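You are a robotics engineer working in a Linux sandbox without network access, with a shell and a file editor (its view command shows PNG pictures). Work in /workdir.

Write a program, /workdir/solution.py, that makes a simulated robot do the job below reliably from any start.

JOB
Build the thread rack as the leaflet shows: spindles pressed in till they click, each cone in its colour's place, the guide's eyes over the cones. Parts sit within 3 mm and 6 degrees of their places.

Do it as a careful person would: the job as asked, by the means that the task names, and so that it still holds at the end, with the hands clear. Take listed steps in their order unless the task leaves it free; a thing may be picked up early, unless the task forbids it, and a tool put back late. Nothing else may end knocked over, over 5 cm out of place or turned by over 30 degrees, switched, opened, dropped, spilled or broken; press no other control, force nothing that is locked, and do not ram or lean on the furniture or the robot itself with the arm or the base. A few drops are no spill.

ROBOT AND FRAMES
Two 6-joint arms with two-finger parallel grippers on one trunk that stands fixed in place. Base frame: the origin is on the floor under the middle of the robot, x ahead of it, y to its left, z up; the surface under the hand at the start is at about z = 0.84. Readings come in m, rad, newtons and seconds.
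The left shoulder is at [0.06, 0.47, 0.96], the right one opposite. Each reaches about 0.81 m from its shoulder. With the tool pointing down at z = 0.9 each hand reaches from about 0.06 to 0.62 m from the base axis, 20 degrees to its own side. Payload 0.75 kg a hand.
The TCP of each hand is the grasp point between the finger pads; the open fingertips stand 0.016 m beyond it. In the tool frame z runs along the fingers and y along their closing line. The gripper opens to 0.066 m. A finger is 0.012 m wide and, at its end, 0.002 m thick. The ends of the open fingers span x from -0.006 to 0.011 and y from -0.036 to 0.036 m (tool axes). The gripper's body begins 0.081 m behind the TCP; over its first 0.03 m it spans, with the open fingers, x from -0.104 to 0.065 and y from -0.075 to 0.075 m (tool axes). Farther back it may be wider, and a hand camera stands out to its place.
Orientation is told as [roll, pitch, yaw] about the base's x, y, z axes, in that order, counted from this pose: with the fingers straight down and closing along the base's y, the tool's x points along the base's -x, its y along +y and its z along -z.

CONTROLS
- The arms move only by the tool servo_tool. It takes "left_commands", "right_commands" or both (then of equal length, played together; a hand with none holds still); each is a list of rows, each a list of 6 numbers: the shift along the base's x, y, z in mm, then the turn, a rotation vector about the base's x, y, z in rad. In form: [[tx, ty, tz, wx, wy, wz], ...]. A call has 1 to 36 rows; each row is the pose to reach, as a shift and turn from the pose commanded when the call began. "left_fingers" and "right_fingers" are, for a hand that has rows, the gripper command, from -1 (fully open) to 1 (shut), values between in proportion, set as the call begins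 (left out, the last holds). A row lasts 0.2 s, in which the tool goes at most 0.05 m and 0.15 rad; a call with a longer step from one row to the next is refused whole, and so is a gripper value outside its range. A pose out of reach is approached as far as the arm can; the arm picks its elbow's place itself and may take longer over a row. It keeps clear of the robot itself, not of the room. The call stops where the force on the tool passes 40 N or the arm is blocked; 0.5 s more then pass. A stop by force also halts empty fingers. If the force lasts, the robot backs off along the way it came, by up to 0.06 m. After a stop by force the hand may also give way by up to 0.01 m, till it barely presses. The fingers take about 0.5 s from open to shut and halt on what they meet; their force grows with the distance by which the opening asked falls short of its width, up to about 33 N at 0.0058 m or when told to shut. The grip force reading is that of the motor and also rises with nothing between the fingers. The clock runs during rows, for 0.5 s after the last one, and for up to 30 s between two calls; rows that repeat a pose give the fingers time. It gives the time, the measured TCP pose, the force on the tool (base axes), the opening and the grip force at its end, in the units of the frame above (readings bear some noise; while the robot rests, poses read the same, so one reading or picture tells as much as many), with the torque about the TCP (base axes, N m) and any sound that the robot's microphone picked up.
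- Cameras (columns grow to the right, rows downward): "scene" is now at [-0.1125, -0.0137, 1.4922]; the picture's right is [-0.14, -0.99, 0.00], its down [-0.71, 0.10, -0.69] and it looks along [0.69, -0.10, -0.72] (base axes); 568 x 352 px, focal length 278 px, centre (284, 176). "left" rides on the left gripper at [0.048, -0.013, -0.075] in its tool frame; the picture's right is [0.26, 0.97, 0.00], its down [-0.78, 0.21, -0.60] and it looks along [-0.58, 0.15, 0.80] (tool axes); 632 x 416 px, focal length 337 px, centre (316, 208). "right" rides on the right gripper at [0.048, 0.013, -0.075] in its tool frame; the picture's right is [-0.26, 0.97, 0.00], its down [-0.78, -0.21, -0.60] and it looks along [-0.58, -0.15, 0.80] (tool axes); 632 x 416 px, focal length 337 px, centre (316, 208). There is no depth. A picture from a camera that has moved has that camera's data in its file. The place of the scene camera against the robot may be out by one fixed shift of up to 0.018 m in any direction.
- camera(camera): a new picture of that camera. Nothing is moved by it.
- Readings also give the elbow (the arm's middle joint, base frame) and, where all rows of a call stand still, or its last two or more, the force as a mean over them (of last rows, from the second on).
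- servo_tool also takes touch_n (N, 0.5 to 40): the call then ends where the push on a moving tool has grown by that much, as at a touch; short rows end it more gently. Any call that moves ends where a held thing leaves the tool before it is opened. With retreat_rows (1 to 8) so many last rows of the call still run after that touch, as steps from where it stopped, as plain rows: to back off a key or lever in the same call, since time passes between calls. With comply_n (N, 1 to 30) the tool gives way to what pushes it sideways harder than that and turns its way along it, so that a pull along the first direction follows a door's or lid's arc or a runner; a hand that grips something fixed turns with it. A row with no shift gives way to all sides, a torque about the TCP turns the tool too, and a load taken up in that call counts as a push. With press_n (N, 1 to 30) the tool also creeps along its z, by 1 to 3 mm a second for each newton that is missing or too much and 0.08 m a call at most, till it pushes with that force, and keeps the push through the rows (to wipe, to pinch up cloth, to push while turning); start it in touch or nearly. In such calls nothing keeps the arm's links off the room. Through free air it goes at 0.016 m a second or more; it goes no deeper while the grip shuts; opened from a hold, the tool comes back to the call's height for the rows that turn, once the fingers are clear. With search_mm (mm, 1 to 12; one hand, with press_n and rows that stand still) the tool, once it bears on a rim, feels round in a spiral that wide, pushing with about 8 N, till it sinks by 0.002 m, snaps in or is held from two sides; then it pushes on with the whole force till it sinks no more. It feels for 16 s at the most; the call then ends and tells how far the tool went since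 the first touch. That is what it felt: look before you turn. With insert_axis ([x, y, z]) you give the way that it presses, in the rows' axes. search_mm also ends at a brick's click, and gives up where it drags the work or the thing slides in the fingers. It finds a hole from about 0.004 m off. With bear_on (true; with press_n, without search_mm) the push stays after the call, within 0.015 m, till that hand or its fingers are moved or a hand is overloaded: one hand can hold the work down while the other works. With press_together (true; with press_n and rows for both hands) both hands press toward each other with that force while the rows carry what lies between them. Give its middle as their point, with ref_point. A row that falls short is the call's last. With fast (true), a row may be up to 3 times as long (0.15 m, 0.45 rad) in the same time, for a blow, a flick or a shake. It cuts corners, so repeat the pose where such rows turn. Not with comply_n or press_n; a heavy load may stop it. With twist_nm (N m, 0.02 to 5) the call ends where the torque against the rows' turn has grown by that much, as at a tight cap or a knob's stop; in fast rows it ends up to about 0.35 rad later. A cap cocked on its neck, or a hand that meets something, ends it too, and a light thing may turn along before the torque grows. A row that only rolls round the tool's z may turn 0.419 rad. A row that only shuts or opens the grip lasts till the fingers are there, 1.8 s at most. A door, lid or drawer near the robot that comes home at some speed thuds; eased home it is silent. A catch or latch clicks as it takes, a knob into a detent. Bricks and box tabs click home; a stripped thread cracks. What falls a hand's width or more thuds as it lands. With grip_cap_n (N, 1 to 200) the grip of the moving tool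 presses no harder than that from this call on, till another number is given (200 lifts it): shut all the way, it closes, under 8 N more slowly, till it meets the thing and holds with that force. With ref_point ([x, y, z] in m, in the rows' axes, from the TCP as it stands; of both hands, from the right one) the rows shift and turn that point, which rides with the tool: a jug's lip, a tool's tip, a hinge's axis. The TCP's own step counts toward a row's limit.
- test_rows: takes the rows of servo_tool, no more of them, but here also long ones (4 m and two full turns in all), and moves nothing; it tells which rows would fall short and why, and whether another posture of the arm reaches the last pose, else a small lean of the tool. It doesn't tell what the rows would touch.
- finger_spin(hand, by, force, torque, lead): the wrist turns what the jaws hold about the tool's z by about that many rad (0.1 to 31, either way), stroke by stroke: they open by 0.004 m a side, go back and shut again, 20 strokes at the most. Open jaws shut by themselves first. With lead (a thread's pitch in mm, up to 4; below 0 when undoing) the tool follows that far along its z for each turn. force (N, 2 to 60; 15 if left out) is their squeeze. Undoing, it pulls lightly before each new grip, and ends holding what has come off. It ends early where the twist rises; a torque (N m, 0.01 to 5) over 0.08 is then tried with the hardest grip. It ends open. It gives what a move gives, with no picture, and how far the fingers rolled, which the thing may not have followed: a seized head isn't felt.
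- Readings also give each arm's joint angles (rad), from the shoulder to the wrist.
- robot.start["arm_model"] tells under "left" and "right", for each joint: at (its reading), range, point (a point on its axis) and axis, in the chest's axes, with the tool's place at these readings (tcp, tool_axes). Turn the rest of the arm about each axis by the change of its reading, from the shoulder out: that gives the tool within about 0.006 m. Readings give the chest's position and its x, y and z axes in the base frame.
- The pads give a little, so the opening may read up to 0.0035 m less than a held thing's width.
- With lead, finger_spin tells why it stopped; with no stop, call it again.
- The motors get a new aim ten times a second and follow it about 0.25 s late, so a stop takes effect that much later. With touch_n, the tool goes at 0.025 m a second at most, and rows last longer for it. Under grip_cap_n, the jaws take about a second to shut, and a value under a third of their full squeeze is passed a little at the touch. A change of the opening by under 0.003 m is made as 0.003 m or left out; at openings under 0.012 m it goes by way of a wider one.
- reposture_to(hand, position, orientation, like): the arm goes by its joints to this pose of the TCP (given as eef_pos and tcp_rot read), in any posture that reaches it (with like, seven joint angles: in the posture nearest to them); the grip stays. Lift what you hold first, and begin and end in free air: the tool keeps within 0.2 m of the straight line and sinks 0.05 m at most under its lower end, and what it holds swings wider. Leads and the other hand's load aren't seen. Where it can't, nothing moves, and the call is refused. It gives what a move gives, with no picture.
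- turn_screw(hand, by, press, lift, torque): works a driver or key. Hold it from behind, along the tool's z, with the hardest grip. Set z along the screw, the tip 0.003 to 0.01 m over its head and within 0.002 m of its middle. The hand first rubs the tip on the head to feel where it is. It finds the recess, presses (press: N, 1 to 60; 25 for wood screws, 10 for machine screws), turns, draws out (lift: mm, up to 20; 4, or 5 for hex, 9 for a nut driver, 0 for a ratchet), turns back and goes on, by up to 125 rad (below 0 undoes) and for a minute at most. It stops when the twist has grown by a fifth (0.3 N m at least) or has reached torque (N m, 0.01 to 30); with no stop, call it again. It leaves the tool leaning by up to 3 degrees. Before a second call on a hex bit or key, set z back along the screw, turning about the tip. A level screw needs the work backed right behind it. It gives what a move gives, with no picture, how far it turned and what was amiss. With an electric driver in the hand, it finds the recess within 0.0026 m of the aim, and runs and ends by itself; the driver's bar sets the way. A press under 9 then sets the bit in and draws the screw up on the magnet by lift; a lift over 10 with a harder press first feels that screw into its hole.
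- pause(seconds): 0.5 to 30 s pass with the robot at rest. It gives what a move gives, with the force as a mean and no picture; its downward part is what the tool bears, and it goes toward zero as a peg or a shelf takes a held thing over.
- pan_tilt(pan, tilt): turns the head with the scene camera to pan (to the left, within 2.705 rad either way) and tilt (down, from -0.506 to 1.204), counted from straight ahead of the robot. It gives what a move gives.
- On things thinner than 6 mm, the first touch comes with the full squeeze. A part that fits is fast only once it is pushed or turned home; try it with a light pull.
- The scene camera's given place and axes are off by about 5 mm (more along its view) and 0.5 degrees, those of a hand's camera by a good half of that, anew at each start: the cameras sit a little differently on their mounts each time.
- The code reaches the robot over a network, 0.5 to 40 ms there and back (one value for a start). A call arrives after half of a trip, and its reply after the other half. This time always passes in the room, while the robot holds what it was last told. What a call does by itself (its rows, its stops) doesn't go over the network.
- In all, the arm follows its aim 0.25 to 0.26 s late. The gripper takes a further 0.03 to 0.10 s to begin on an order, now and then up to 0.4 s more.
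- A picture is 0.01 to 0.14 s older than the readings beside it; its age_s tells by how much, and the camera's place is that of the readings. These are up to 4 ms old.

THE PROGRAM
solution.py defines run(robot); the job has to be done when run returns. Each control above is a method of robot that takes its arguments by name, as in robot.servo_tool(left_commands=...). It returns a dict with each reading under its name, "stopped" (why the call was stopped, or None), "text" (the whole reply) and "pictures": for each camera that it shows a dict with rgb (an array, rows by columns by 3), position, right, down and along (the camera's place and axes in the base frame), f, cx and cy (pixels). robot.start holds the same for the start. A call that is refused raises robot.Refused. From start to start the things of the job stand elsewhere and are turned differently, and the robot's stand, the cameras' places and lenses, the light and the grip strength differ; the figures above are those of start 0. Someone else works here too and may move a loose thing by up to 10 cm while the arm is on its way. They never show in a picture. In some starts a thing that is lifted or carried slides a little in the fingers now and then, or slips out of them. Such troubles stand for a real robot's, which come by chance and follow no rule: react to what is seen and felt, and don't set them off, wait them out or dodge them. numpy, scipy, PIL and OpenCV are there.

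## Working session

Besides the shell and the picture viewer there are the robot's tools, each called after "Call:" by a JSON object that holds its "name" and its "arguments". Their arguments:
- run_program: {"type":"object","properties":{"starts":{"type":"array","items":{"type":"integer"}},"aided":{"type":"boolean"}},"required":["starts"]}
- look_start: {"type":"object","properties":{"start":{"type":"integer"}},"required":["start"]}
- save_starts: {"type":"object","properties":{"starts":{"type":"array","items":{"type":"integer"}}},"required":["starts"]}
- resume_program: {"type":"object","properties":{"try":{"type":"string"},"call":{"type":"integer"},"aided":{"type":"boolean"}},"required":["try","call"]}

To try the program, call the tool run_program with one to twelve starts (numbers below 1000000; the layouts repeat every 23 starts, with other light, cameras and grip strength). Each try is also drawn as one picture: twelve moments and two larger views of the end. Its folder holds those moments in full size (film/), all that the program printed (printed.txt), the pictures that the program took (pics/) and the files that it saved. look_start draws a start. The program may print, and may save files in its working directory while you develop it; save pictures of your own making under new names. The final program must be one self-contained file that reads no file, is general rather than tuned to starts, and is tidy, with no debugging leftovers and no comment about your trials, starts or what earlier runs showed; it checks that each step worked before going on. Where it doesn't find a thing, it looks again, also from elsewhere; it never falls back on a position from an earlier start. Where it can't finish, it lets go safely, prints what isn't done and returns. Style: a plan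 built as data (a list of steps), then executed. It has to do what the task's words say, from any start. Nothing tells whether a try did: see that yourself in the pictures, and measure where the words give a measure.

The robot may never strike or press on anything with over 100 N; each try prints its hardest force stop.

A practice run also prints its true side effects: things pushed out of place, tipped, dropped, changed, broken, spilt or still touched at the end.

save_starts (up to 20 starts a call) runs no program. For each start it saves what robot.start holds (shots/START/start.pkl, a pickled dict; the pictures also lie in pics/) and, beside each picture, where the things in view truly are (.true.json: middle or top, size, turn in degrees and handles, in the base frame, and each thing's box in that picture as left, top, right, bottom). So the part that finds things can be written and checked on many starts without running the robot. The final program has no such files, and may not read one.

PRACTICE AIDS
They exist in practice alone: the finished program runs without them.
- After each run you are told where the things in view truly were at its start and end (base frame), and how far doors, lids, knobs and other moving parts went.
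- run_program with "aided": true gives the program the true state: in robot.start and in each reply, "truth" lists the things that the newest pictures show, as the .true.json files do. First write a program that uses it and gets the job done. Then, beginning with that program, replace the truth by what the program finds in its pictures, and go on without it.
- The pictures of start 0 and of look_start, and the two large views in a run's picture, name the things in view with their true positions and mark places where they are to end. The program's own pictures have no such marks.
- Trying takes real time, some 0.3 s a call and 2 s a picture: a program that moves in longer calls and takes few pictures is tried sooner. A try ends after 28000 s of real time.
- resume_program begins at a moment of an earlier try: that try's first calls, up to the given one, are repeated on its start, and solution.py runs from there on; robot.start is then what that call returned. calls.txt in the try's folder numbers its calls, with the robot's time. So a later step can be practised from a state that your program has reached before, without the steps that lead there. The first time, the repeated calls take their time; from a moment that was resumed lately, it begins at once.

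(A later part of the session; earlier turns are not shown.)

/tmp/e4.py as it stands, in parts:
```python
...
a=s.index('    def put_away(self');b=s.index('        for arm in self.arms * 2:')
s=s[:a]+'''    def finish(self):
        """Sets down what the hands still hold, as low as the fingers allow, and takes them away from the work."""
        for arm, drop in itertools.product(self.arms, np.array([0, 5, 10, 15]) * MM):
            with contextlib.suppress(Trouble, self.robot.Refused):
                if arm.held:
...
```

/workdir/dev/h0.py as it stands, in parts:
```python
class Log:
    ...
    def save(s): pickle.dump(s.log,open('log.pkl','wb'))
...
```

Call:
{"name": "run_program", "arguments": {"starts": [154,155,156,157,158,159,160,161,162,163,164,165], "aided": false}}

```text
start 154: the program ran to its end; ended at 2022 s after 969 calls; force stops 0; side effects: none; picture: runs/053_start154/film.png
truly, at the start (base frame, m): cone pad middle [0.477, 0.332, 0.844], turned 27.0 degrees; cone holder middle [0.327, -0.253, 0.869], turned 44.0 degrees; cone pad middle [0.456, 0.222, 0.855], turned 72.0 degrees; cone holder middle [0.456, -0.262, 0.869], turned 72.0 degrees; cone pad middle [0.612, 0.244, 0.855], turned -70.0 degrees; cone holder middle [0.536, -0.269, 0.869], turned 13.0 degrees; cone of thread middle [0.555, -0.37, 0.904], turned -90.0 degrees; cone of thread middle [0.415, -0.371, 0.904], turned 176.0 degrees; cone of thread middle [0.36, -0.529, 0.862], turned -6.0 degrees; square mast middle [0.51, 0.235, 0.951], turned -90.0 degrees; thread guide middle [0.374, -0.099, 0.862], turned -105.0 degrees; spindle middle [0.365, 0.09, 0.896], turned -90.0 degrees; spindle middle [0.46, 0.09, 0.896], turned -90.0 degrees;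 spindle middle [0.555, 0.09, 0.896], turned -90.0 degrees; thread kit board middle [0.46, -0.09, 0.86], turned -90.0 degrees; thread rack base middle [0.525, -0.09, 0.873], turned -90.0 degrees
truly, at the end (base frame, m): cone pad middle [0.503, -0.175, 0.873], turned 77.0 degrees; cone pad middle [0.502, -0.089, 0.873], turned -108.0 degrees; cone pad middle [0.502, -0.004, 0.873], turned -24.0 degrees; cone of thread middle [0.503, -0.005, 0.931], turned -167.0 degrees; cone of thread middle [0.502, -0.089, 0.931], turned 155.0 degrees; cone of thread middle [0.504, -0.175, 0.931], turned -115.0 degrees; square mast middle [0.566, -0.089, 0.969], turned 0.0 degrees; thread guide middle [0.535, -0.089, 1.06], turned -90.0 degrees
The thread rack is built.

start 155: the program ran to its end; ended at 2178 s after 893 calls; force stops 0; side effects: none; picture: runs/053_start155/film.png
truly, at the start (base frame, m): cone pad middle [0.583, 0.124, 0.855], turned -10.0 degrees; cone holder middle [0.515, -0.303, 0.869], turned -97.0 degrees; cone pad middle [0.582, 0.222, 0.855], turned 163.0 degrees; cone holder middle [0.356, -0.311, 0.869], turned -166.0 degrees; cone pad middle [0.441, 0.244, 0.85], turned -16.0 degrees; cone holder middle [0.586, -0.311, 0.869], turned -62.0 degrees; cone of thread middle [0.555, -0.42, 0.904], turned -90.0 degrees; cone of thread middle [0.449, -0.583, 0.863], turned -1.0 degrees; cone of thread middle [0.411, -0.425, 0.904], turned -42.0 degrees; square mast middle [0.51, 0.185, 0.951], turned -90.0 degrees; thread guide middle [0.374, -0.14, 0.862], turned -90.0 degrees; spindle middle [0.365, 0.04, 0.896], turned -90.0 degrees; spindle middle [0.46, 0.04, 0.896], turned -90.0 degrees; spindle middle [0.555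, 0.04, 0.896], turned -90.0 degrees; thread kit board middle [0.46, -0.14, 0.86], turned -90.0 degrees; thread rack base middle [0.525, -0.14, 0.873], turned -90.0 degrees
truly, at the end (base frame, m): cone pad middle [0.503, -0.055, 0.873], turned -84.0 degrees; cone pad middle [0.502, -0.14, 0.873], turned -106.0 degrees; cone pad middle [0.503, -0.224, 0.873], turned 135.0 degrees; cone of thread middle [0.502, -0.054, 0.931], turned 164.0 degrees; cone of thread middle [0.503, -0.139, 0.931], turned 156.0 degrees; cone of thread middle [0.504, -0.225, 0.931], turned 175.0 degrees; square mast middle [0.566, -0.14, 0.969], turned 0.0 degrees; thread guide middle [0.535, -0.14, 1.06], turned -90.0 degrees
The thread rack is built.

start 156: the program ran to its end; ended at 2033 s after 902 calls; force stops 0; side effects: none; picture: runs/053_start156/film.png
truly, at the start (base frame, m): cone pad middle [0.327, 0.207, 0.855], turned -98.0 degrees; cone holder middle [0.319, -0.236, 0.869], turned -2.0 degrees; cone pad middle [0.409, 0.267, 0.855], turned -28.0 degrees; cone holder middle [0.42, -0.27, 0.869], turned -104.0 degrees; cone pad middle [0.594, 0.167, 0.855], turned 69.0 degrees; cone holder middle [0.58, -0.273, 0.869], turned -168.0 degrees; cone of thread middle [0.555, -0.37, 0.904], turned -90.0 degrees; cone of thread middle [0.379, -0.428, 0.904], turned -123.0 degrees; cone of thread middle [0.342, -0.344, 0.904], turned -88.0 degrees; square mast middle [0.51, 0.235, 0.951], turned -90.0 degrees; thread guide middle [0.374, -0.09, 0.862], turned -90.0 degrees; spindle middle [0.365, 0.09, 0.896], turned -90.0 degrees; spindle middle [0.46, 0.09, 0.896], turned -90.0 degrees; spindle middle [0.555, 0.09, 0.896], turned -90.0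 degrees; thread kit board middle [0.46, -0.09, 0.86], turned -90.0 degrees; thread rack base middle [0.525, -0.09, 0.873], turned -90.0 degrees
truly, at the end (base frame, m): cone pad middle [0.503, -0.174, 0.873], turned -66.0 degrees; cone pad middle [0.503, -0.089, 0.873], turned 78.0 degrees; cone pad middle [0.502, -0.004, 0.873], turned 9.0 degrees; cone of thread middle [0.502, -0.004, 0.931], turned 176.0 degrees; cone of thread middle [0.504, -0.09, 0.931], turned -135.0 degrees; cone of thread middle [0.504, -0.174, 0.931], turned -109.0 degrees; square mast middle [0.567, -0.089, 0.969], turned 0.0 degrees; thread guide middle [0.536, -0.089, 1.06], turned -90.0 degrees
The thread rack is built.

start 157: the program ran to its end; ended at 1509 s after 808 calls; force stops 0; side effects: none; picture: runs/053_start157/film.png
truly, at the start (base frame, m): cone pad middle [0.355, 0.218, 0.844], turned 163.0 degrees; cone holder middle [0.371, -0.348, 0.869], turned 179.0 degrees; cone pad middle [0.591, 0.123, 0.855], turned 172.0 degrees; cone holder middle [0.46, -0.38, 0.869], turned -90.0 degrees; cone pad middle [0.498, 0.214, 0.844], turned -144.0 degrees; cone holder middle [0.525, -0.367, 0.869], turned 129.0 degrees; cone of thread middle [0.555, -0.47, 0.904], turned -90.0 degrees; cone of thread middle [0.365, -0.47, 0.904], turned -90.0 degrees; cone of thread middle [0.351, -0.546, 0.904], turned -82.0 degrees; square mast middle [0.51, 0.135, 0.951], turned -90.0 degrees; thread guide middle [0.374, -0.19, 0.862], turned -90.0 degrees; spindle middle [0.365, -0.01, 0.896], turned -90.0 degrees; spindle middle [0.46, -0.01, 0.896], turned -90.0 degrees; spindle middle [0.555, -0.01, 0.896], turned -90.0 degrees; thread kit board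 middle [0.46, -0.19, 0.86], turned -90.0 degrees; thread rack base middle [0.525, -0.19, 0.873], turned -90.0 degrees
truly, at the end (base frame, m): cone pad middle [0.504, -0.275, 0.873], turned -157.0 degrees; cone pad middle [0.503, -0.106, 0.873], turned -149.0 degrees; cone pad middle [0.503, -0.19, 0.873], turned 65.0 degrees; cone of thread middle [0.504, -0.106, 0.931], turned 145.0 degrees; cone of thread middle [0.503, -0.189, 0.931], turned 123.0 degrees; cone of thread middle [0.503, -0.276, 0.931], turned -78.0 degrees; square mast middle [0.567, -0.19, 0.969], turned 0.0 degrees; thread guide middle [0.536, -0.19, 1.06], turned -90.0 degrees
The thread rack is built.

start 158: the program ran to its end; ended at 1981 s after 911 calls; force stops 0; side effects: none; picture: runs/053_start158/film.png
truly, at the start (base frame, m): cone pad middle [0.577, 0.374, 0.844], turned 68.0 degrees; cone holder middle [0.414, -0.201, 0.869], turned 55.0 degrees; cone pad middle [0.362, 0.254, 0.855], turned -3.0 degrees; cone holder middle [0.511, -0.24, 0.869], turned -62.0 degrees; cone pad middle [0.612, 0.257, 0.855], turned 99.0 degrees; cone holder middle [0.65, -0.228, 0.869], turned 93.0 degrees; cone of thread middle [0.605, -0.32, 0.904], turned -90.0 degrees; cone of thread middle [0.388, -0.286, 0.904], turned 20.0 degrees; cone of thread middle [0.407, -0.493, 0.862], turned -158.0 degrees; square mast middle [0.56, 0.285, 0.951], turned -90.0 degrees; thread guide middle [0.424, -0.04, 0.862], turned -90.0 degrees; spindle middle [0.415, 0.14, 0.896], turned -90.0 degrees; spindle middle [0.51, 0.14, 0.896], turned -90.0 degrees; spindle middle [0.605, 0.14, 0.896], turned -90.0 degrees; thread kit board middle [0.51, -0.04, 0.86], turned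 -90.0 degrees; thread rack base middle [0.575, -0.04, 0.873], turned -90.0 degrees
truly, at the end (base frame, m): cone pad middle [0.553, -0.039, 0.873], turned 129.0 degrees; cone pad middle [0.553, -0.125, 0.873], turned 18.0 degrees; cone pad middle [0.552, 0.046, 0.873], turned 129.0 degrees; cone of thread middle [0.552, 0.045, 0.931], turned -149.0 degrees; cone of thread middle [0.553, -0.039, 0.931], turned -35.0 degrees; cone of thread middle [0.552, -0.126, 0.931], turned -76.0 degrees; square mast middle [0.616, -0.04, 0.969], turned -180.0 degrees; thread guide middle [0.585, -0.039, 1.061], turned -90.0 degrees
The thread rack is built.

start 159: the program ran to its end; ended at 1822 s after 822 calls; force stops 0; side effects: none; picture: runs/053_start159/film.png
truly, at the start (base frame, m): cone pad middle [0.488, 0.175, 0.855], turned 90.0 degrees; cone holder middle [0.341, -0.276, 0.869], turned -53.0 degrees; cone pad middle [0.322, 0.238, 0.855], turned -169.0 degrees; cone holder middle [0.436, -0.292, 0.869], turned 32.0 degrees; cone pad middle [0.459, 0.298, 0.844], turned 73.0 degrees; cone holder middle [0.56, -0.26, 0.869], turned -99.0 degrees; cone of thread middle [0.555, -0.37, 0.904], turned -90.0 degrees; cone of thread middle [0.346, -0.354, 0.904], turned 85.0 degrees; cone of thread middle [0.357, -0.531, 0.862], turned -177.0 degrees; square mast middle [0.51, 0.235, 0.951], turned -90.0 degrees; thread guide middle [0.374, -0.09, 0.862], turned -90.0 degrees; spindle middle [0.365, 0.09, 0.896], turned -90.0 degrees; spindle middle [0.46, 0.09, 0.896], turned -90.0 degrees; spindle middle [0.555, 0.09, 0.896], turned -90.0 degrees; thread kit board middle [0.46, -0.09, 0.86], turned -90.0 degrees; thread rack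 base middle [0.525, -0.09, 0.873], turned -90.0 degrees
truly, at the end (base frame, m): cone pad middle [0.503, -0.091, 0.873], turned 170.0 degrees; cone pad middle [0.503, -0.175, 0.873], turned -31.0 degrees; cone pad middle [0.503, -0.005, 0.873], turned 175.0 degrees; cone of thread middle [0.503, -0.005, 0.931], turned 168.0 degrees; cone of thread middle [0.504, -0.091, 0.931], turned -84.0 degrees; cone of thread middle [0.502, -0.175, 0.931], turned -27.0 degrees; square mast middle [0.566, -0.09, 0.969], turned 0.0 degrees; thread guide middle [0.535, -0.09, 1.061], turned -90.0 degrees
The thread rack is built.

start 160: the program ran to its end; ended at 1784 s after 813 calls; force stops 0; side effects: none; picture: runs/053_start160/film.png
truly, at the start (base frame, m): cone pad middle [0.333, 0.228, 0.855], turned 51.0 degrees; cone holder middle [0.386, -0.25, 0.869], turned 9.0 degrees; cone pad middle [0.444, 0.241, 0.855], turned -173.0 degrees; cone holder middle [0.46, -0.28, 0.869], turned -90.0 degrees; cone pad middle [0.605, 0.258, 0.855], turned -123.0 degrees; cone holder middle [0.606, -0.305, 0.869], turned -12.0 degrees; cone of thread middle [0.555, -0.37, 0.904], turned -90.0 degrees; cone of thread middle [0.345, -0.536, 0.862], turned 169.0 degrees; cone of thread middle [0.343, -0.354, 0.904], turned -83.0 degrees; square mast middle [0.51, 0.235, 0.951], turned -90.0 degrees; thread guide middle [0.374, -0.09, 0.862], turned -90.0 degrees; spindle middle [0.365, 0.09, 0.896], turned -90.0 degrees; spindle middle [0.46, 0.09, 0.896], turned -90.0 degrees; spindle middle [0.555, 0.09, 0.896], turned -90.0 degrees; thread kit board middle [0.46, -0.09, 0.86], turned -90.0 degrees; thread rack base middle [0.525, -0.09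, 0.873], turned -90.0 degrees
truly, at the end (base frame, m): cone pad middle [0.503, -0.174, 0.873], turned -179.0 degrees; cone pad middle [0.502, -0.005, 0.873], turned 156.0 degrees; cone pad middle [0.503, -0.09, 0.873], turned -65.0 degrees; cone of thread middle [0.502, -0.004, 0.931], turned -178.0 degrees; cone of thread middle [0.502, -0.09, 0.931], turned 54.0 degrees; cone of thread middle [0.503, -0.174, 0.931], turned -110.0 degrees; square mast middle [0.567, -0.09, 0.969], turned 1.0 degrees; thread guide middle [0.535, -0.09, 1.06], turned -89.0 degrees
The thread rack is built.

start 161: the program ran to its end; ended at 1853 s after 820 calls; force stops 0; side effects: none; picture: runs/053_start161/film.png
truly, at the start (base frame, m): cone pad middle [0.33, 0.235, 0.855], turned 109.0 degrees; cone holder middle [0.515, -0.251, 0.869], turned -86.0 degrees; cone pad middle [0.39, 0.335, 0.844], turned -67.0 degrees; cone holder middle [0.397, -0.29, 0.869], turned -49.0 degrees; cone pad middle [0.606, 0.165, 0.855], turned 38.0 degrees; cone holder middle [0.622, -0.303, 0.865], turned 106.0 degrees; cone of thread middle [0.555, -0.37, 0.904], turned -90.0 degrees; cone of thread middle [0.321, -0.546, 0.863], turned -173.0 degrees; cone of thread middle [0.46, -0.37, 0.904], turned -90.0 degrees; square mast middle [0.51, 0.235, 0.951], turned -90.0 degrees; thread guide middle [0.374, -0.09, 0.862], turned -90.0 degrees; spindle middle [0.365, 0.09, 0.896], turned -90.0 degrees; spindle middle [0.46, 0.09, 0.896], turned -90.0 degrees; spindle middle [0.555, 0.09, 0.896], turned -90.0 degrees; thread kit board middle [0.46, -0.09, 0.86], turned -90.0 degrees; thread rack base middle [0.525, -0.09, 0.873], turned -90.0 degrees
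truly, at the end (base frame, m): cone pad middle [0.504, -0.175, 0.873], turned 149.0 degrees; cone pad middle [0.503, -0.089, 0.873], turned -29.0 degrees; cone pad middle [0.502, -0.004, 0.873], turned -71.0 degrees; cone of thread middle [0.503, -0.004, 0.931], turned -176.0 degrees; cone of thread middle [0.503, -0.09, 0.931], turned 59.0 degrees; cone of thread middle [0.504, -0.175, 0.931], turned -86.0 degrees; square mast middle [0.567, -0.09, 0.969], turned -90.0 degrees; thread guide middle [0.535, -0.09, 1.06], turned -90.0 degrees
The thread rack is built.

start 162: the program ran to its end; ended at 1903 s after 969 calls; force stops 0; side effects: none; picture: runs/053_start162/film.png
truly, at the start (base frame, m): cone pad middle [0.382, 0.3, 0.855], turned 30.0 degrees; cone holder middle [0.463, -0.227, 0.869], turned 22.0 degrees; cone pad middle [0.574, 0.374, 0.844], turned -61.0 degrees; cone holder middle [0.289, -0.231, 0.863], turned -8.0 degrees; cone pad middle [0.469, 0.353, 0.844], turned 165.0 degrees; cone holder middle [0.393, -0.249, 0.869], turned 3.0 degrees; cone of thread middle [0.555, -0.32, 0.904], turned -90.0 degrees; cone of thread middle [0.377, -0.346, 0.904], turned 25.0 degrees; cone of thread middle [0.46, -0.32, 0.904], turned -90.0 degrees; square mast middle [0.51, 0.285, 0.951], turned -90.0 degrees; thread guide middle [0.374, -0.04, 0.862], turned -90.0 degrees; spindle middle [0.365, 0.14, 0.896], turned -90.0 degrees; spindle middle [0.46, 0.14, 0.896], turned -90.0 degrees; spindle middle [0.555, 0.14, 0.896], turned -90.0 degrees; thread kit board middle [0.46, -0.04, 0.86], turned -90.0 degrees; thread rack base middle [0.525, -0.04, 0.873], turned -90.0 degrees
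truly, at the end (base frame, m): cone pad middle [0.503, -0.125, 0.873], turned -170.0 degrees; cone pad middle [0.504, 0.045, 0.873], turned 28.0 degrees; cone pad middle [0.504, -0.04, 0.873], turned -123.0 degrees; cone of thread middle [0.505, 0.045, 0.931], turned -173.0 degrees; cone of thread middle [0.502, -0.039, 0.931], turned 23.0 degrees; cone of thread middle [0.503, -0.125, 0.931], turned -98.0 degrees; square mast middle [0.567, -0.04, 0.969], turned -90.0 degrees; thread guide middle [0.535, -0.04, 1.06], turned -90.0 degrees
spindle, middle: the spindle or its place has moved
guide, socket: the left arm has no free way back
The thread rack is built.

start 163: the program ran to its end; ended at 2018 s after 855 calls; force stops 0; side effects: none; picture: runs/053_start163/film.png
truly, at the start (base frame, m): cone pad middle [0.461, 0.111, 0.855], turned 117.0 degrees; cone holder middle [0.39, -0.353, 0.869], turned -2.0 degrees; cone pad middle [0.543, 0.266, 0.844], turned -25.0 degrees; cone holder middle [0.479, -0.3, 0.869], turned -10.0 degrees; cone pad middle [0.358, 0.156, 0.855], turned 153.0 degrees; cone holder middle [0.575, -0.33, 0.869], turned 134.0 degrees; cone of thread middle [0.605, -0.42, 0.904], turned -90.0 degrees; cone of thread middle [0.374, -0.459, 0.904], turned 167.0 degrees; cone of thread middle [0.51, -0.42, 0.904], turned -90.0 degrees; square mast middle [0.56, 0.185, 0.951], turned -90.0 degrees; thread guide middle [0.424, -0.14, 0.862], turned -90.0 degrees; spindle middle [0.415, 0.04, 0.896], turned -90.0 degrees; spindle middle [0.51, 0.04, 0.896], turned -90.0 degrees; spindle middle [0.605, 0.04, 0.896], turned -90.0 degrees; thread kit board middle [0.51, -0.14, 0.86], turned -90.0 degrees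; thread rack base middle [0.575, -0.14, 0.873], turned -90.0 degrees
truly, at the end (base frame, m): cone pad middle [0.552, -0.225, 0.873], turned 76.0 degrees; cone pad middle [0.553, -0.056, 0.873], turned 24.0 degrees; cone pad middle [0.552, -0.14, 0.873], turned 105.0 degrees; cone of thread middle [0.554, -0.054, 0.931], turned -175.0 degrees; cone of thread middle [0.553, -0.141, 0.931], turned 145.0 degrees; cone of thread middle [0.553, -0.226, 0.931], turned -88.0 degrees; square mast middle [0.614, -0.14, 0.969], turned -90.0 degrees; thread guide middle [0.655, -0.163, 0.87], turned -88.0 degrees
guide, socket: the guide or its place has moved
guide, socket: the guide has not gone home
guide, socket: no hand can take the guide to its place
guide, socket: no hand can take the guide to its place
guide, socket: no hand can take the guide to its place
guide, socket: no hand can take the guide to its place
guide, socket: no hand can take the guide to its place
guide, socket: no hand can take the guide to its place
Giving up: no hand can take the guide to its place
Not done: guide (socket)

start 164: the program ran to its end; ended at 1973 s after 853 calls; force stops 0; side effects: none; picture: runs/053_start164/film.png
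truly, at the start (base frame, m): cone pad middle [0.355, 0.223, 0.854], turned 38.0 degrees; cone holder middle [0.412, -0.193, 0.869], turned -27.0 degrees; cone pad middle [0.5, 0.364, 0.844], turned 81.0 degrees; cone holder middle [0.51, -0.23, 0.869], turned -90.0 degrees; cone pad middle [0.537, 0.227, 0.855], turned 118.0 degrees; cone holder middle [0.601, -0.204, 0.869], turned 25.0 degrees; cone of thread middle [0.605, -0.32, 0.904], turned -90.0 degrees; cone of thread middle [0.387, -0.379, 0.904], turned -42.0 degrees; cone of thread middle [0.51, -0.32, 0.904], turned -90.0 degrees; square mast middle [0.56, 0.285, 0.951], turned -90.0 degrees; thread guide middle [0.424, -0.04, 0.862], turned -90.0 degrees; spindle middle [0.415, 0.14, 0.896], turned -90.0 degrees; spindle middle [0.51, 0.14, 0.896], turned -90.0 degrees; spindle middle [0.605, 0.14, 0.896], turned -90.0 degrees
truly, at the end (base frame, m): cone pad middle [0.552, -0.124, 0.873], turned -8.0 degrees; cone pad middle [0.553, -0.04, 0.873], turned 166.0 degrees; cone pad middle [0.552, 0.046, 0.873], turned 0.0 degrees; cone of thread middle [0.553, 0.045, 0.931], turned -154.0 degrees; cone of thread middle [0.553, -0.041, 0.931], turned 57.0 degrees; cone of thread middle [0.554, -0.125, 0.931], turned 70.0 degrees; square mast middle [0.617, -0.039, 0.969], turned -180.0 degrees; thread guide middle [0.585, -0.04, 1.06], turned -90.0 degrees
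pad, middle: the fingers did not get round the pad
holder, middle: the holder or its place has moved
The thread rack is built.

start 165: the program ran to its end; ended at 2035 s after 862 calls; force stops 0; side effects: none; picture: runs/053_start165/film.png
truly, at the start (base frame, m): cone pad middle [0.365, 0.328, 0.855], turned -100.0 degrees; cone holder middle [0.414, -0.122, 0.869], turned -67.0 degrees; cone pad middle [0.461, 0.243, 0.855], turned -91.0 degrees; cone holder middle [0.541, -0.191, 0.869], turned 147.0 degrees; cone pad middle [0.54, 0.404, 0.844], turned -98.0 degrees; cone holder middle [0.65, -0.168, 0.869], turned 34.0 degrees; cone of thread middle [0.605, -0.27, 0.904], turned -90.0 degrees; cone of thread middle [0.441, -0.292, 0.904], turned 2.0 degrees; cone of thread middle [0.51, -0.27, 0.904], turned -90.0 degrees; square mast middle [0.56, 0.335, 0.951], turned -90.0 degrees; thread guide middle [0.42, 0.047, 0.862], turned -116.0 degrees; spindle middle [0.415, 0.19, 0.896], turned -90.0 degrees; spindle middle [0.51, 0.19, 0.896], turned -90.0 degrees; spindle middle [0.605, 0.19, 0.896], turned -90.0 degrees; thread kit board middle [0.51, 0.01, 0.86], turned -90.0 degrees; thread rack base middle [0.575, 0.01, 0.873], turned -90.0 degrees
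truly, at the end (base frame, m): cone pad middle [0.553, -0.074, 0.873], turned 47.0 degrees; cone pad middle [0.553, 0.095, 0.873], turned -24.0 degrees; cone pad middle [0.553, 0.011, 0.873], turned -5.0 degrees; cone of thread middle [0.553, 0.094, 0.931], turned -142.0 degrees; cone of thread middle [0.553, 0.011, 0.931], turned 63.0 degrees; cone of thread middle [0.553, -0.075, 0.931], turned 59.0 degrees; square mast middle [0.617, 0.011, 0.969], turned 0.0 degrees; thread guide middle [0.585, 0.011, 1.06], turned -90.0 degrees
The thread rack is built.
```

```bash
cd /workdir; cmp solution.py bak/solution053.py && echo same; python3 - <<'E'
import cv2,glob,numpy as np
ims=[]
for s in range(154,166):
    f=sorted(glob.glob(f'runs/053_start{s}/film/11_*.png'))[0];im=cv2.imread(f);h,w=im.shape[:2]
    c=cv2.resize(im[int(.08*h):int(.62*h),int(.25*w):int(.78*w)],(400,256),interpolation=cv2.INTER_CUBIC)
    cv2.putText(c,str(s),(4,18),0,.6,(0,255,255),2);ims.append(c)
cv2.imwrite('v/a.png',np.vstack([np.hstack(ims[i:i+4]) for i in (0,4,8)]))
E
ls runs/053_start163/pics/*.png | awk -F/ '{print $NF}' | sort -n | tail -62 | tr '\n' ' '
```

```text
same
654_right.png 666_right.png 669_right.png 670_left.png 674_right.png 675_left.png 686_right.png 687_left.png 698_left.png 699_right.png 700_scene.png 703_left.png 705_left.png 718_left.png 723_left.png 725_right.png 727_right.png 738_right.png 748_right.png 749_left.png 753_right.png 754_left.png 765_right.png 766_left.png 774_left.png 775_right.png 776_scene.png 780_right.png 782_right.png 791_right.png 795_right.png 796_left.png 799_right.png 800_left.png 804_scene.png 808_right.png 815_right.png 818_right.png 820_right.png 832_right.png 836_right.png 837_left.png 842_right.png 843_left.png 854_right.png 855_left.png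 865_left.png 866_right.png 869_scene.png 873_scene.png 876_right.png 878_right.png 881_scene.png 883_right.png 886_scene.png 888_right.png 891_scene.png 893_right.png 896_scene.png 898_right.png 901_scene.png 903_right.png 
```

View /workdir/v/a.png

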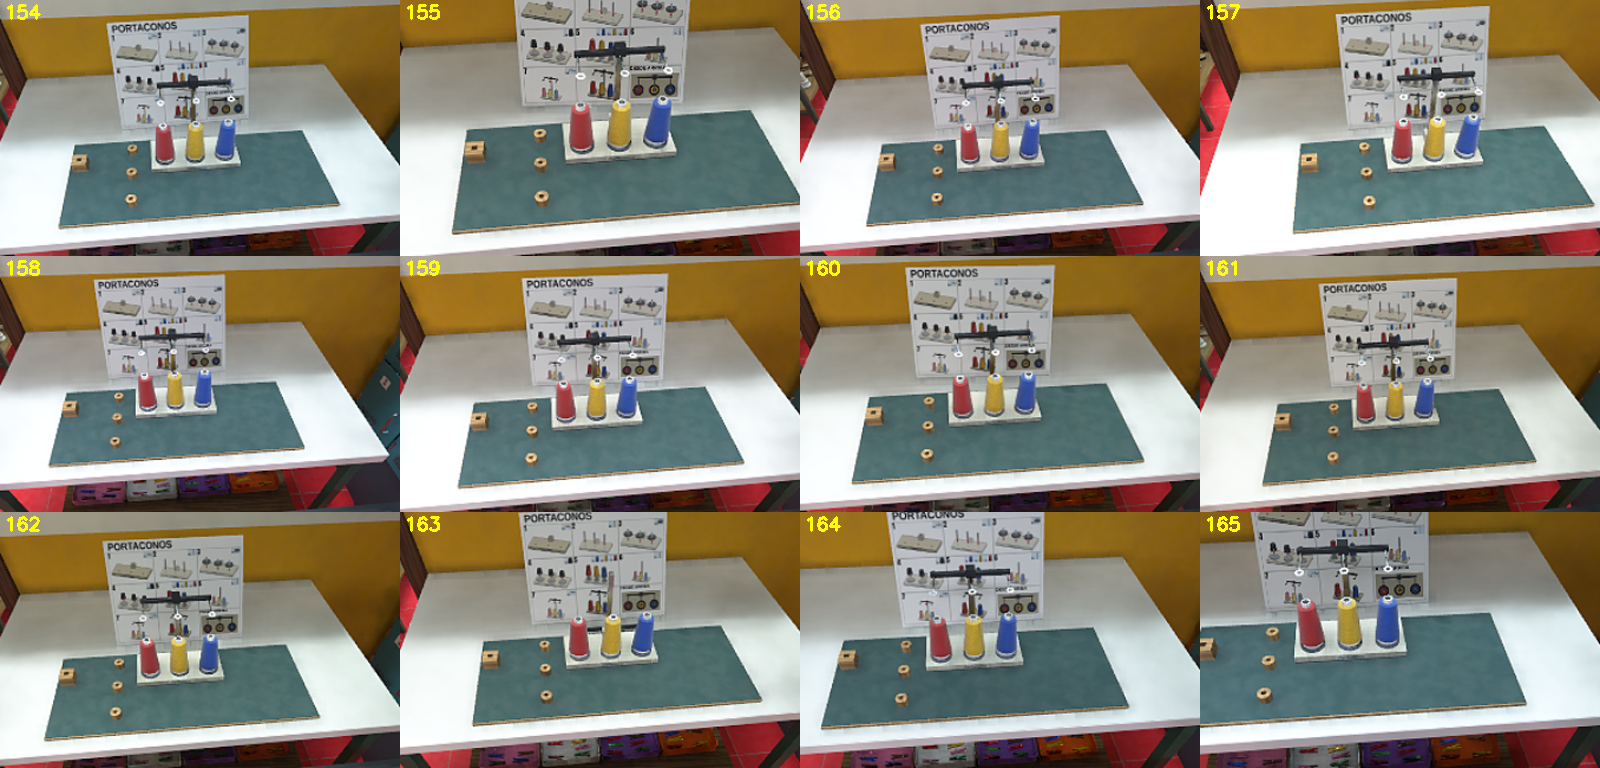

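```bash
cd /workdir && cmp solution.py bak/solution053.py && echo same && wc -l solution.py && ls runs/053_start163 && tail -40 runs/053_start163/printed.txt && ls runs/053_start163/pics | grep png | tail -40
```

```text
same
2470 solution.py
calls.txt
film
film.png
pics
printed.txt
solution.py
guide, socket: the guide or its place has moved
guide, socket: the guide has not gone home
guide, socket: no hand can take the guide to its place
guide, socket: no hand can take the guide to its place
guide, socket: no hand can take the guide to its place
guide, socket: no hand can take the guide to its place
guide, socket: no hand can take the guide to its place
guide, socket: no hand can take the guide to its place
Giving up: no hand can take the guide to its place
Not done: guide (socket)
765_right.png
766_left.png
774_left.png
775_right.png
776_scene.png
780_right.png
782_right.png
791_right.png
795_right.png
796_left.png
799_right.png
800_left.png
804_scene.png
808_right.png
815_right.png
818_right.png
820_right.png
832_right.png
836_right.png
837_left.png
842_right.png
843_left.png
854_right.png
855_left.png
865_left.png
866_right.png
869_scene.png
873_scene.png
876_right.png
878_right.png
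881_scene.png
883_right.png
886_scene.png
888_right.png
891_scene.png
893_right.png
896_scene.png
898_right.png
901_scene.png
903_right.png
```

```bash
cd /workdir && wc -l src/*.py && grep -n "^def \|^class \|^    def " src/*.py | head -250
```

```text
   115 src/a_geo.py
   177 src/b_solids.py
   151 src/c_kit.py
    76 src/d_belief.py
   353 src/e_vision.py
   203 src/f_arm.py
   170 src/g_cell.py
   416 src/h_lookout.py
   119 src/i_kinds.py
   211 src/j_planner.py
   318 src/k_handler.py
   147 src/l_job.py
  2456 total
src/a_geo.py:23:def turn(vector):
src/a_geo.py:27:def turn_of(matrix):
src/a_geo.py:31:def rot(axis, angle):
src/a_geo.py:42:def pose(place=(0, 0, 0), rotation=None):
src/a_geo.py:50:def inverse(t):
src/a_geo.py:54:def apply(t, points):
src/a_geo.py:58:def moved(t, shift, spin=(0, 0, 0)):
src/a_geo.py:63:def lifted(t, height):
src/a_geo.py:67:def backed(tool, distance):
src/a_geo.py:71:def gap(a, b):
src/a_geo.py:76:def small_move(six):
src/a_geo.py:80:def adjoint(t):
src/a_geo.py:88:def between(a, b, count):
src/a_geo.py:94:def norm(v):
src/a_geo.py:98:def unit(v):
src/a_geo.py:103:def lean(t):
src/a_geo.py:108:def heading(v):
src/a_geo.py:112:def wrap(a, period=2 * math.pi):
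src/b_solids.py:4:def thinned(points, spacing):
src/b_solids.py:8:class Hull:
src/b_solids.py:11:    def __init__(self, corners):
src/b_solids.py:17:    def skin(self, spacing):
src/b_solids.py:26:    def distance(self, points):
src/b_solids.py:29:    def hides(self, points, eye, margin):
src/b_solids.py:39:def block(x0, x1, y0, y1, z0, z1):
src/b_solids.py:43:class Frustum:
src/b_solids.py:46:    def __init__(self, z0, r0, z1, r1, bore=0.0, at=(0, 0)):
src/b_solids.py:52:    def radius(self, z):
src/b_solids.py:55:    def skin(self, spacing):
src/b_solids.py:60:    def distance(self, points):
src/b_solids.py:65:    def hides(self, points, eye, margin):
src/b_solids.py:78:    def outline(self, eye, count):
src/b_solids.py:89:class Ball:
src/b_solids.py:90:    def __init__(self, r):
src/b_solids.py:94:    def distance(self, points):
src/b_solids.py:97:    def hides(self, points, eye, margin):
src/b_solids.py:103:def segment(a, b, count=None):
src/b_solids.py:111:def circle(z, r, at=(0, 0), count=None):
src/b_solids.py:118:def rectangle(x0, x1, y0, y1, z):
src/b_solids.py:123:def uprights(x0, x1, y0, y1, z0, z1):
src/b_solids.py:127:def block_edges(x0, x1, y0, y1, z0, z1):
src/b_solids.py:131:class Shape:
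src/b_solids.py:134:    def __init__(self, solids, edges=(), sides=()):
src/b_solids.py:142:    def skin(self):
src/b_solids.py:145:    def contour(self, eye):
src/b_solids.py:153:    def hides(self, points, eye, margin):
src/b_solids.py:161:    def distance(self, points):
src/b_solids.py:165:class Squashed(Shape):
src/b_solids.py:168:    def __init__(self, shape, direction, share):
src/b_solids.py:172:    def contour(self, eye):
src/b_solids.py:176:    def hides(self, points, eye, margin):
src/c_kit.py:15:def round_shape(solids, rims):
src/c_kit.py:19:def make_base():
src/c_kit.py:27:def make_guide():
src/c_kit.py:68:def make_finger(side):
src/c_kit.py:70:    def mirrored(points):
src/c_kit.py:92:def camera_mount(side):
src/c_kit.py:99:def links(shoulder, q):
src/c_kit.py:114:def joint_angles(shoulder, tool):
src/c_kit.py:126:def joint_twists(shoulder, q):
src/c_kit.py:132:def weight_torques(shoulder, q):
src/c_kit.py:142:def joint_room(q):
src/c_kit.py:147:def grip_axes(azimuth, tilt):
src/d_belief.py:4:def doubts(shift, spin):
src/d_belief.py:9:class Belief:
src/d_belief.py:12:    def __init__(self):
src/d_belief.py:15:    def add(self, deviations):
src/d_belief.py:21:    def fade(self, part, keep, cov):
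src/d_belief.py:29:class Body:
src/d_belief.py:33:    def __init__(self, belief, name, shape=None, rim=-0.1 * MM):
src/d_belief.py:39:    def pose(self):
src/d_belief.py:44:    def known(self):
src/d_belief.py:48:    def middle(self):
src/d_belief.py:51:    def sway(self):
src/d_belief.py:57:    def spread(self, deviations, about):
src/d_belief.py:61:    def put(self, where, deviations, parent=None, about=None):
src/d_belief.py:67:    def loosen(self, deviations, about=None):
src/d_belief.py:70:    def jolt(self):
src/e_vision.py:14:class Tint:
src/e_vision.py:25:def vivid(image):
src/e_vision.py:30:def peaks(scores, least, radius, count):
src/e_vision.py:39:def standing_out(tints, floors, width):
src/e_vision.py:55:def rod_scores(marked, length, width):
src/e_vision.py:71:class Trace:
src/e_vision.py:78:class View:
src/e_vision.py:81:    def __init__(self, picture, camera, arm):
src/e_vision.py:90:    def project(self, points):
src/e_vision.py:94:    def shows(self, pixels):
src/e_vision.py:97:    def unhidden(self, points, blockers):
src/e_vision.py:105:    def point_at(self, pixels, height):
src/e_vision.py:111:    def rates(self, points):
src/e_vision.py:121:    def lay_out(self, trace, where):
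src/e_vision.py:127:    def trace(self, shape, where, blockers):
src/e_vision.py:145:    def nearest_edges(self, pixels, normals, reach):
src/e_vision.py:164:    def support(self, trace, where):
src/e_vision.py:172:    def edge_maps(self):
src/e_vision.py:182:    def slide(self, pixels, normals, reach, slack=0):
src/e_vision.py:196:    def likeness(self, tint, rows=slice(None), columns=slice(None)):
src/e_vision.py:199:    def tinted(self, kind, where):
src/e_vision.py:206:    def sees(self, body, needed=0.4):
src/e_vision.py:210:    def misses(self, body, needed=0.4, points=30):
src/e_vision.py:215:def rough_shifts(view, traces):
src/e_vision.py:249:class Fit:
src/e_vision.py:257:    def gain_over(self, other):
src/e_vision.py:262:def posterior(cov, information):
src/e_vision.py:267:class Observation:
src/e_vision.py:270:    def __init__(self, view, bodies, blockers):
src/e_vision.py:274:    def traces(self, chosen):
src/e_vision.py:280:    def fit_edges(self, bodies, shifts, reaches):
src/e_vision.py:305:    def attempt(self, cov, reaches, fresh=(), start=None):
src/e_vision.py:325:    def least_doubt(self, fit, jolts):
src/e_vision.py:339:    def refine(self, fresh=(), reaches=NEAR_REACHES):
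src/f_arm.py:4:class Trouble(Exception):
src/f_arm.py:8:class Lost(Trouble):
src/f_arm.py:23:class Arm(Body):
src/f_arm.py:27:    def __init__(self, robot, belief, name):
src/f_arm.py:41:    def error_terms(self, q):
src/f_arm.py:45:    def bend(self, q):
src/f_arm.py:48:    def tool(self, q):
src/f_arm.py:51:    def angles_for(self, poses):
src/f_arm.py:56:    def pose(self):
src/f_arm.py:62:    def sway(self):
src/f_arm.py:69:    def jolt_doubt(self):
src/f_arm.py:72:    def read(self, reply):
src/f_arm.py:82:    def solids(self, q=None, width=None):
src/f_arm.py:91:    def take_reply(self, reply):
src/f_arm.py:97:    def lead(self, q, way):
src/f_arm.py:102:    def reset_aim(self):
src/f_arm.py:112:    def send(self, aims, opening=None):
src/f_arm.py:132:    def follow(self, path, opening=None):
src/f_arm.py:138:    def slide(self, goal):
src/f_arm.py:144:    def reachable(self, poses):
src/f_arm.py:150:    def lagging(self, q):
src/f_arm.py:155:    def step(self, goal):
src/f_arm.py:171:    def glide(self, goal, stride):
src/f_arm.py:181:    def settle(self, goal, play):
src/f_arm.py:187:    def push(self, tool, point, force):
src/f_arm.py:194:    def set_fingers(self, opening):
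src/f_arm.py:198:    def gripping(self):
src/f_arm.py:202:    def clicked(self):
src/g_cell.py:8:class Thing(Body):
src/g_cell.py:11:    def __init__(self, belief, name, kind):
src/g_cell.py:16:    def put(self, where, deviations, parent=None, about=None):
src/g_cell.py:22:    def jolt_doubt(self):
src/g_cell.py:31:def hand_skin(side, width):
src/g_cell.py:39:def clearance(arm, q, width, obstacles, load=None):
src/g_cell.py:63:def joint_path(arm, corners):
src/g_cell.py:75:class Cell:
src/g_cell.py:78:    def __init__(self, robot):
src/g_cell.py:86:    def add(self, name, kind):
src/g_cell.py:91:    def located(self):
src/g_cell.py:95:    def placed(self):
src/g_cell.py:99:    def obstacles(self, *without):
src/g_cell.py:102:    def detours(self, arm, start, goal):
src/g_cell.py:123:    def route(self, arm, goal, width):
src/g_cell.py:144:    def travel(self, arm, goal, opening=None):
src/g_cell.py:154:    def park(self, arm):
src/g_cell.py:165:    def make_way(self, arm, q, width):
src/h_lookout.py:16:class Lookout(Cell):
src/h_lookout.py:19:    def __init__(self, robot):
src/h_lookout.py:25:    def blockers(self, view, *without):
src/h_lookout.py:30:    def balance(self, view):
src/h_lookout.py:39:    def snapshot(self, arm):
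src/h_lookout.py:47:    def study(self, view, bodies, fresh=()):
src/h_lookout.py:51:    def look(self, arm=None, wanted=None):
src/h_lookout.py:72:    def review(self, view, thing):
src/h_lookout.py:84:    def compare_ends(self, view, thing):
src/h_lookout.py:94:    def vantage(self, arm, points, distances, steepness, obstacles):
src/h_lookout.py:124:    def inspect(self, arm, spot, steepness, wanted=None):
src/h_lookout.py:136:    def find_board(self, view):
src/h_lookout.py:152:    def resting(self, shape, rotation, spot):
src/h_lookout.py:172:    def uncovered(self, view, points):
src/h_lookout.py:176:    def floor_numbers(self, view, points):
src/h_lookout.py:190:    def seeds(self, view, kind):
src/h_lookout.py:213:    def guesses(self, view, kind):
src/h_lookout.py:243:    def try_guess(self, view, thing, where, deviations, holder=None, reaches=NEAR_REACHES):
src/h_lookout.py:254:    def is_phantom(self, view, kind, middle):
src/h_lookout.py:258:    def credibility(self, view, kind, where):
src/h_lookout.py:270:    def improve(self, view, thing, support, where):
src/h_lookout.py:280:    def candidates(self, view, lost):
src/h_lookout.py:309:    def seek(self, view):
src/h_lookout.py:323:    def note_find(self, view, thing, where, deviations):
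src/h_lookout.py:333:    def seek_above(self, view, thing):
src/h_lookout.py:344:    def swung_poses(self, view, arm, start):
src/h_lookout.py:356:    def sunk_poses(self, view, arm, start):
src/h_lookout.py:366:    def refit_held(self, view, arm, gripped, earlier):
src/h_lookout.py:385:    def turn_head(self, pan, tilt):
src/h_lookout.py:389:    def inspect_in_turn(self, sights, enough, wanted=None):
src/h_lookout.py:398:    def search(self, things):
src/h_lookout.py:407:    def make_sure_of(self, thing):
src/i_kinds.py:9:class Grip:
src/i_kinds.py:25:class Hold:
src/i_kinds.py:33:class Kind:
src/i_kinds.py:49:    def loose(self):
src/i_kinds.py:53:    def rod(self):
src/i_kinds.py:57:    def anchor(self):
src/i_kinds.py:61:    def turns(self):
src/i_kinds.py:66:    def holds(self):
src/i_kinds.py:76:    def end_for_end(self, where):
src/i_kinds.py:79:    def plausibility(self, view, where):
src/i_kinds.py:85:def turned(tilt, headings):
src/j_planner.py:12:class Seat:
src/j_planner.py:24:    def pose(self):
src/j_planner.py:27:    def off_plumb(self, thing):
src/j_planner.py:32:class Station:
src/j_planner.py:37:    def __init__(self, arm, thing, holds, where, rise, ground, others, failures):
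src/j_planner.py:54:    def best(self, index):
src/j_planner.py:68:class InHand:
src/j_planner.py:72:    def __init__(self, arm):
src/j_planner.py:75:    def best(self, _):
src/j_planner.py:80:class Leg:
src/j_planner.py:88:    def arm(self):
src/j_planner.py:92:    def hold(self):
src/j_planner.py:96:    def end(self):
src/j_planner.py:101:def cheapest_leg(source, target, giving=(False,)):
src/j_planner.py:114:def cost_of(legs):
src/j_planner.py:118:def cheapest(legs):
src/j_planner.py:122:class Planner(Lookout):
src/j_planner.py:125:    def __init__(self, robot):
src/j_planner.py:129:    def station(self, arm, thing, where, rise, holds=None, extra=(), without=None):
src/j_planner.py:135:    def sources(self, thing, without=None):
src/j_planner.py:142:    def leg_to(self, thing, sources, where, rise, giving=(False,)):
src/j_planner.py:146:    def free_spots(self, thing, shunned=None):
src/j_planner.py:170:    def relays(self, thing, sources, targets):
src/j_planner.py:185:    def handovers(self, thing, sources, targets):
src/j_planner.py:196:    def takeover(self, thing, giver, q, where, targets):
src/j_planner.py:201:    def targets(self, thing, seat):
src/j_planner.py:204:    def plan_legs(self, things, seat, without=None):
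src/k_handler.py:14:class Handler(Planner):
src/k_handler.py:17:    def line_up(self, arm, tool, opening):
src/k_handler.py:26:    def grasp(self, thing, leg):
src/k_handler.py:63:    def pick(self, thing, leg):
src/k_handler.py:77:    def back_out(self, arm):
src/k_handler.py:83:    def let_go(self, arm, where, deviations, parent=None, about=None):
src/k_handler.py:89:    def open_and_leave(self, arm):
src/k_handler.py:94:    def watch(self, arm, points, poses):
src/k_handler.py:106:    def check(self, arm, *observers):
src/k_handler.py:118:    def carrying(self, arm, where):
src/k_handler.py:122:    def carry(self, arm, where, *later):
src/k_handler.py:127:    def set_down(self, arm, where):
src/k_handler.py:136:    def hand_over(self, giver, where, seat):
src/k_handler.py:150:    def fetch(self, things, seat):
src/k_handler.py:174:    def clear_the_way(self, thing, seat):
src/k_handler.py:185:    def put_aside(self, thing, shunned=None, drop=0.0):
src/k_handler.py:201:    def enter(self, arm, seat):
src/k_handler.py:240:    def press(self, arm, seat):
src/k_handler.py:250:    def mount(self, things, seat):
src/k_handler.py:260:    def leave_in_seat(self, arm, seat, observer):
src/k_handler.py:277:    def straighten(self, thing, seat):
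src/k_handler.py:291:    def is_seated(thing, seat):
```

```bash
cd /workdir && python3 - <<'E'
from PIL import Image, ImageDraw
names=['820_right','832_right','836_right','837_left','842_right','843_left','854_right','855_left','865_left','866_right','869_scene','876_right']
W,H=632,416
m=Image.new('RGB',(W*3,H*4))
for i,n in enumerate(names):
    im=Image.open(f'runs/053_start163/pics/{n}.png').convert('RGB').resize((W,H))
    ImageDraw.Draw(im).text((5,5),n,fill=(255,0,0))
    m.paste(im,((i%3)*W,(i//3)*H))
m.save('/tmp/m163.png')
E
sed -n 815,872p runs/053_start163/calls.txt | cut -c1-260
```

```text
815 1923.9 s camera
816 1925.1 s reposture_to
817 1925.9 s reposture_to
818 1925.9 s camera
819 1937.1 s servo_tool
820 1939.2 s servo_tool
821 1944.3 s servo_tool
822 1944.3 s camera
823 1956.4 s servo_tool
824 1958.5 s servo_tool
825 1958.5 s camera
826 1975.9 s servo_tool
827 1976.0 s camera
828 1979.7 s reposture_to
829 1980.5 s reposture_to
830 1980.5 s camera
831 1985.2 s servo_tool
832 1985.2 s camera
833 1987.3 s reposture_to
834 1988.0 s reposture_to
835 1988.1 s camera
836 1991.2 s servo_tool
837 1991.2 s camera
838 1993.6 s reposture_to
839 1994.3 s reposture_to
840 1994.3 s camera
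841 1997.4 s servo_tool
842 1997.4 s camera
843 2000.4 s reposture_to
844 2001.1 s reposture_to
845 2001.1 s camera
846 2004.5 s servo_tool
847 2004.6 s camera
848 2006.9 s reposture_to
849 2007.7 s reposture_to
850 2007.7 s camera
851 2010.8 s servo_tool
852 2010.9 s camera
853 2013.2 s reposture_to
854 2014.0 s reposture_to
855 2018.1 s servo_tool
```

View /tmp/m163.png

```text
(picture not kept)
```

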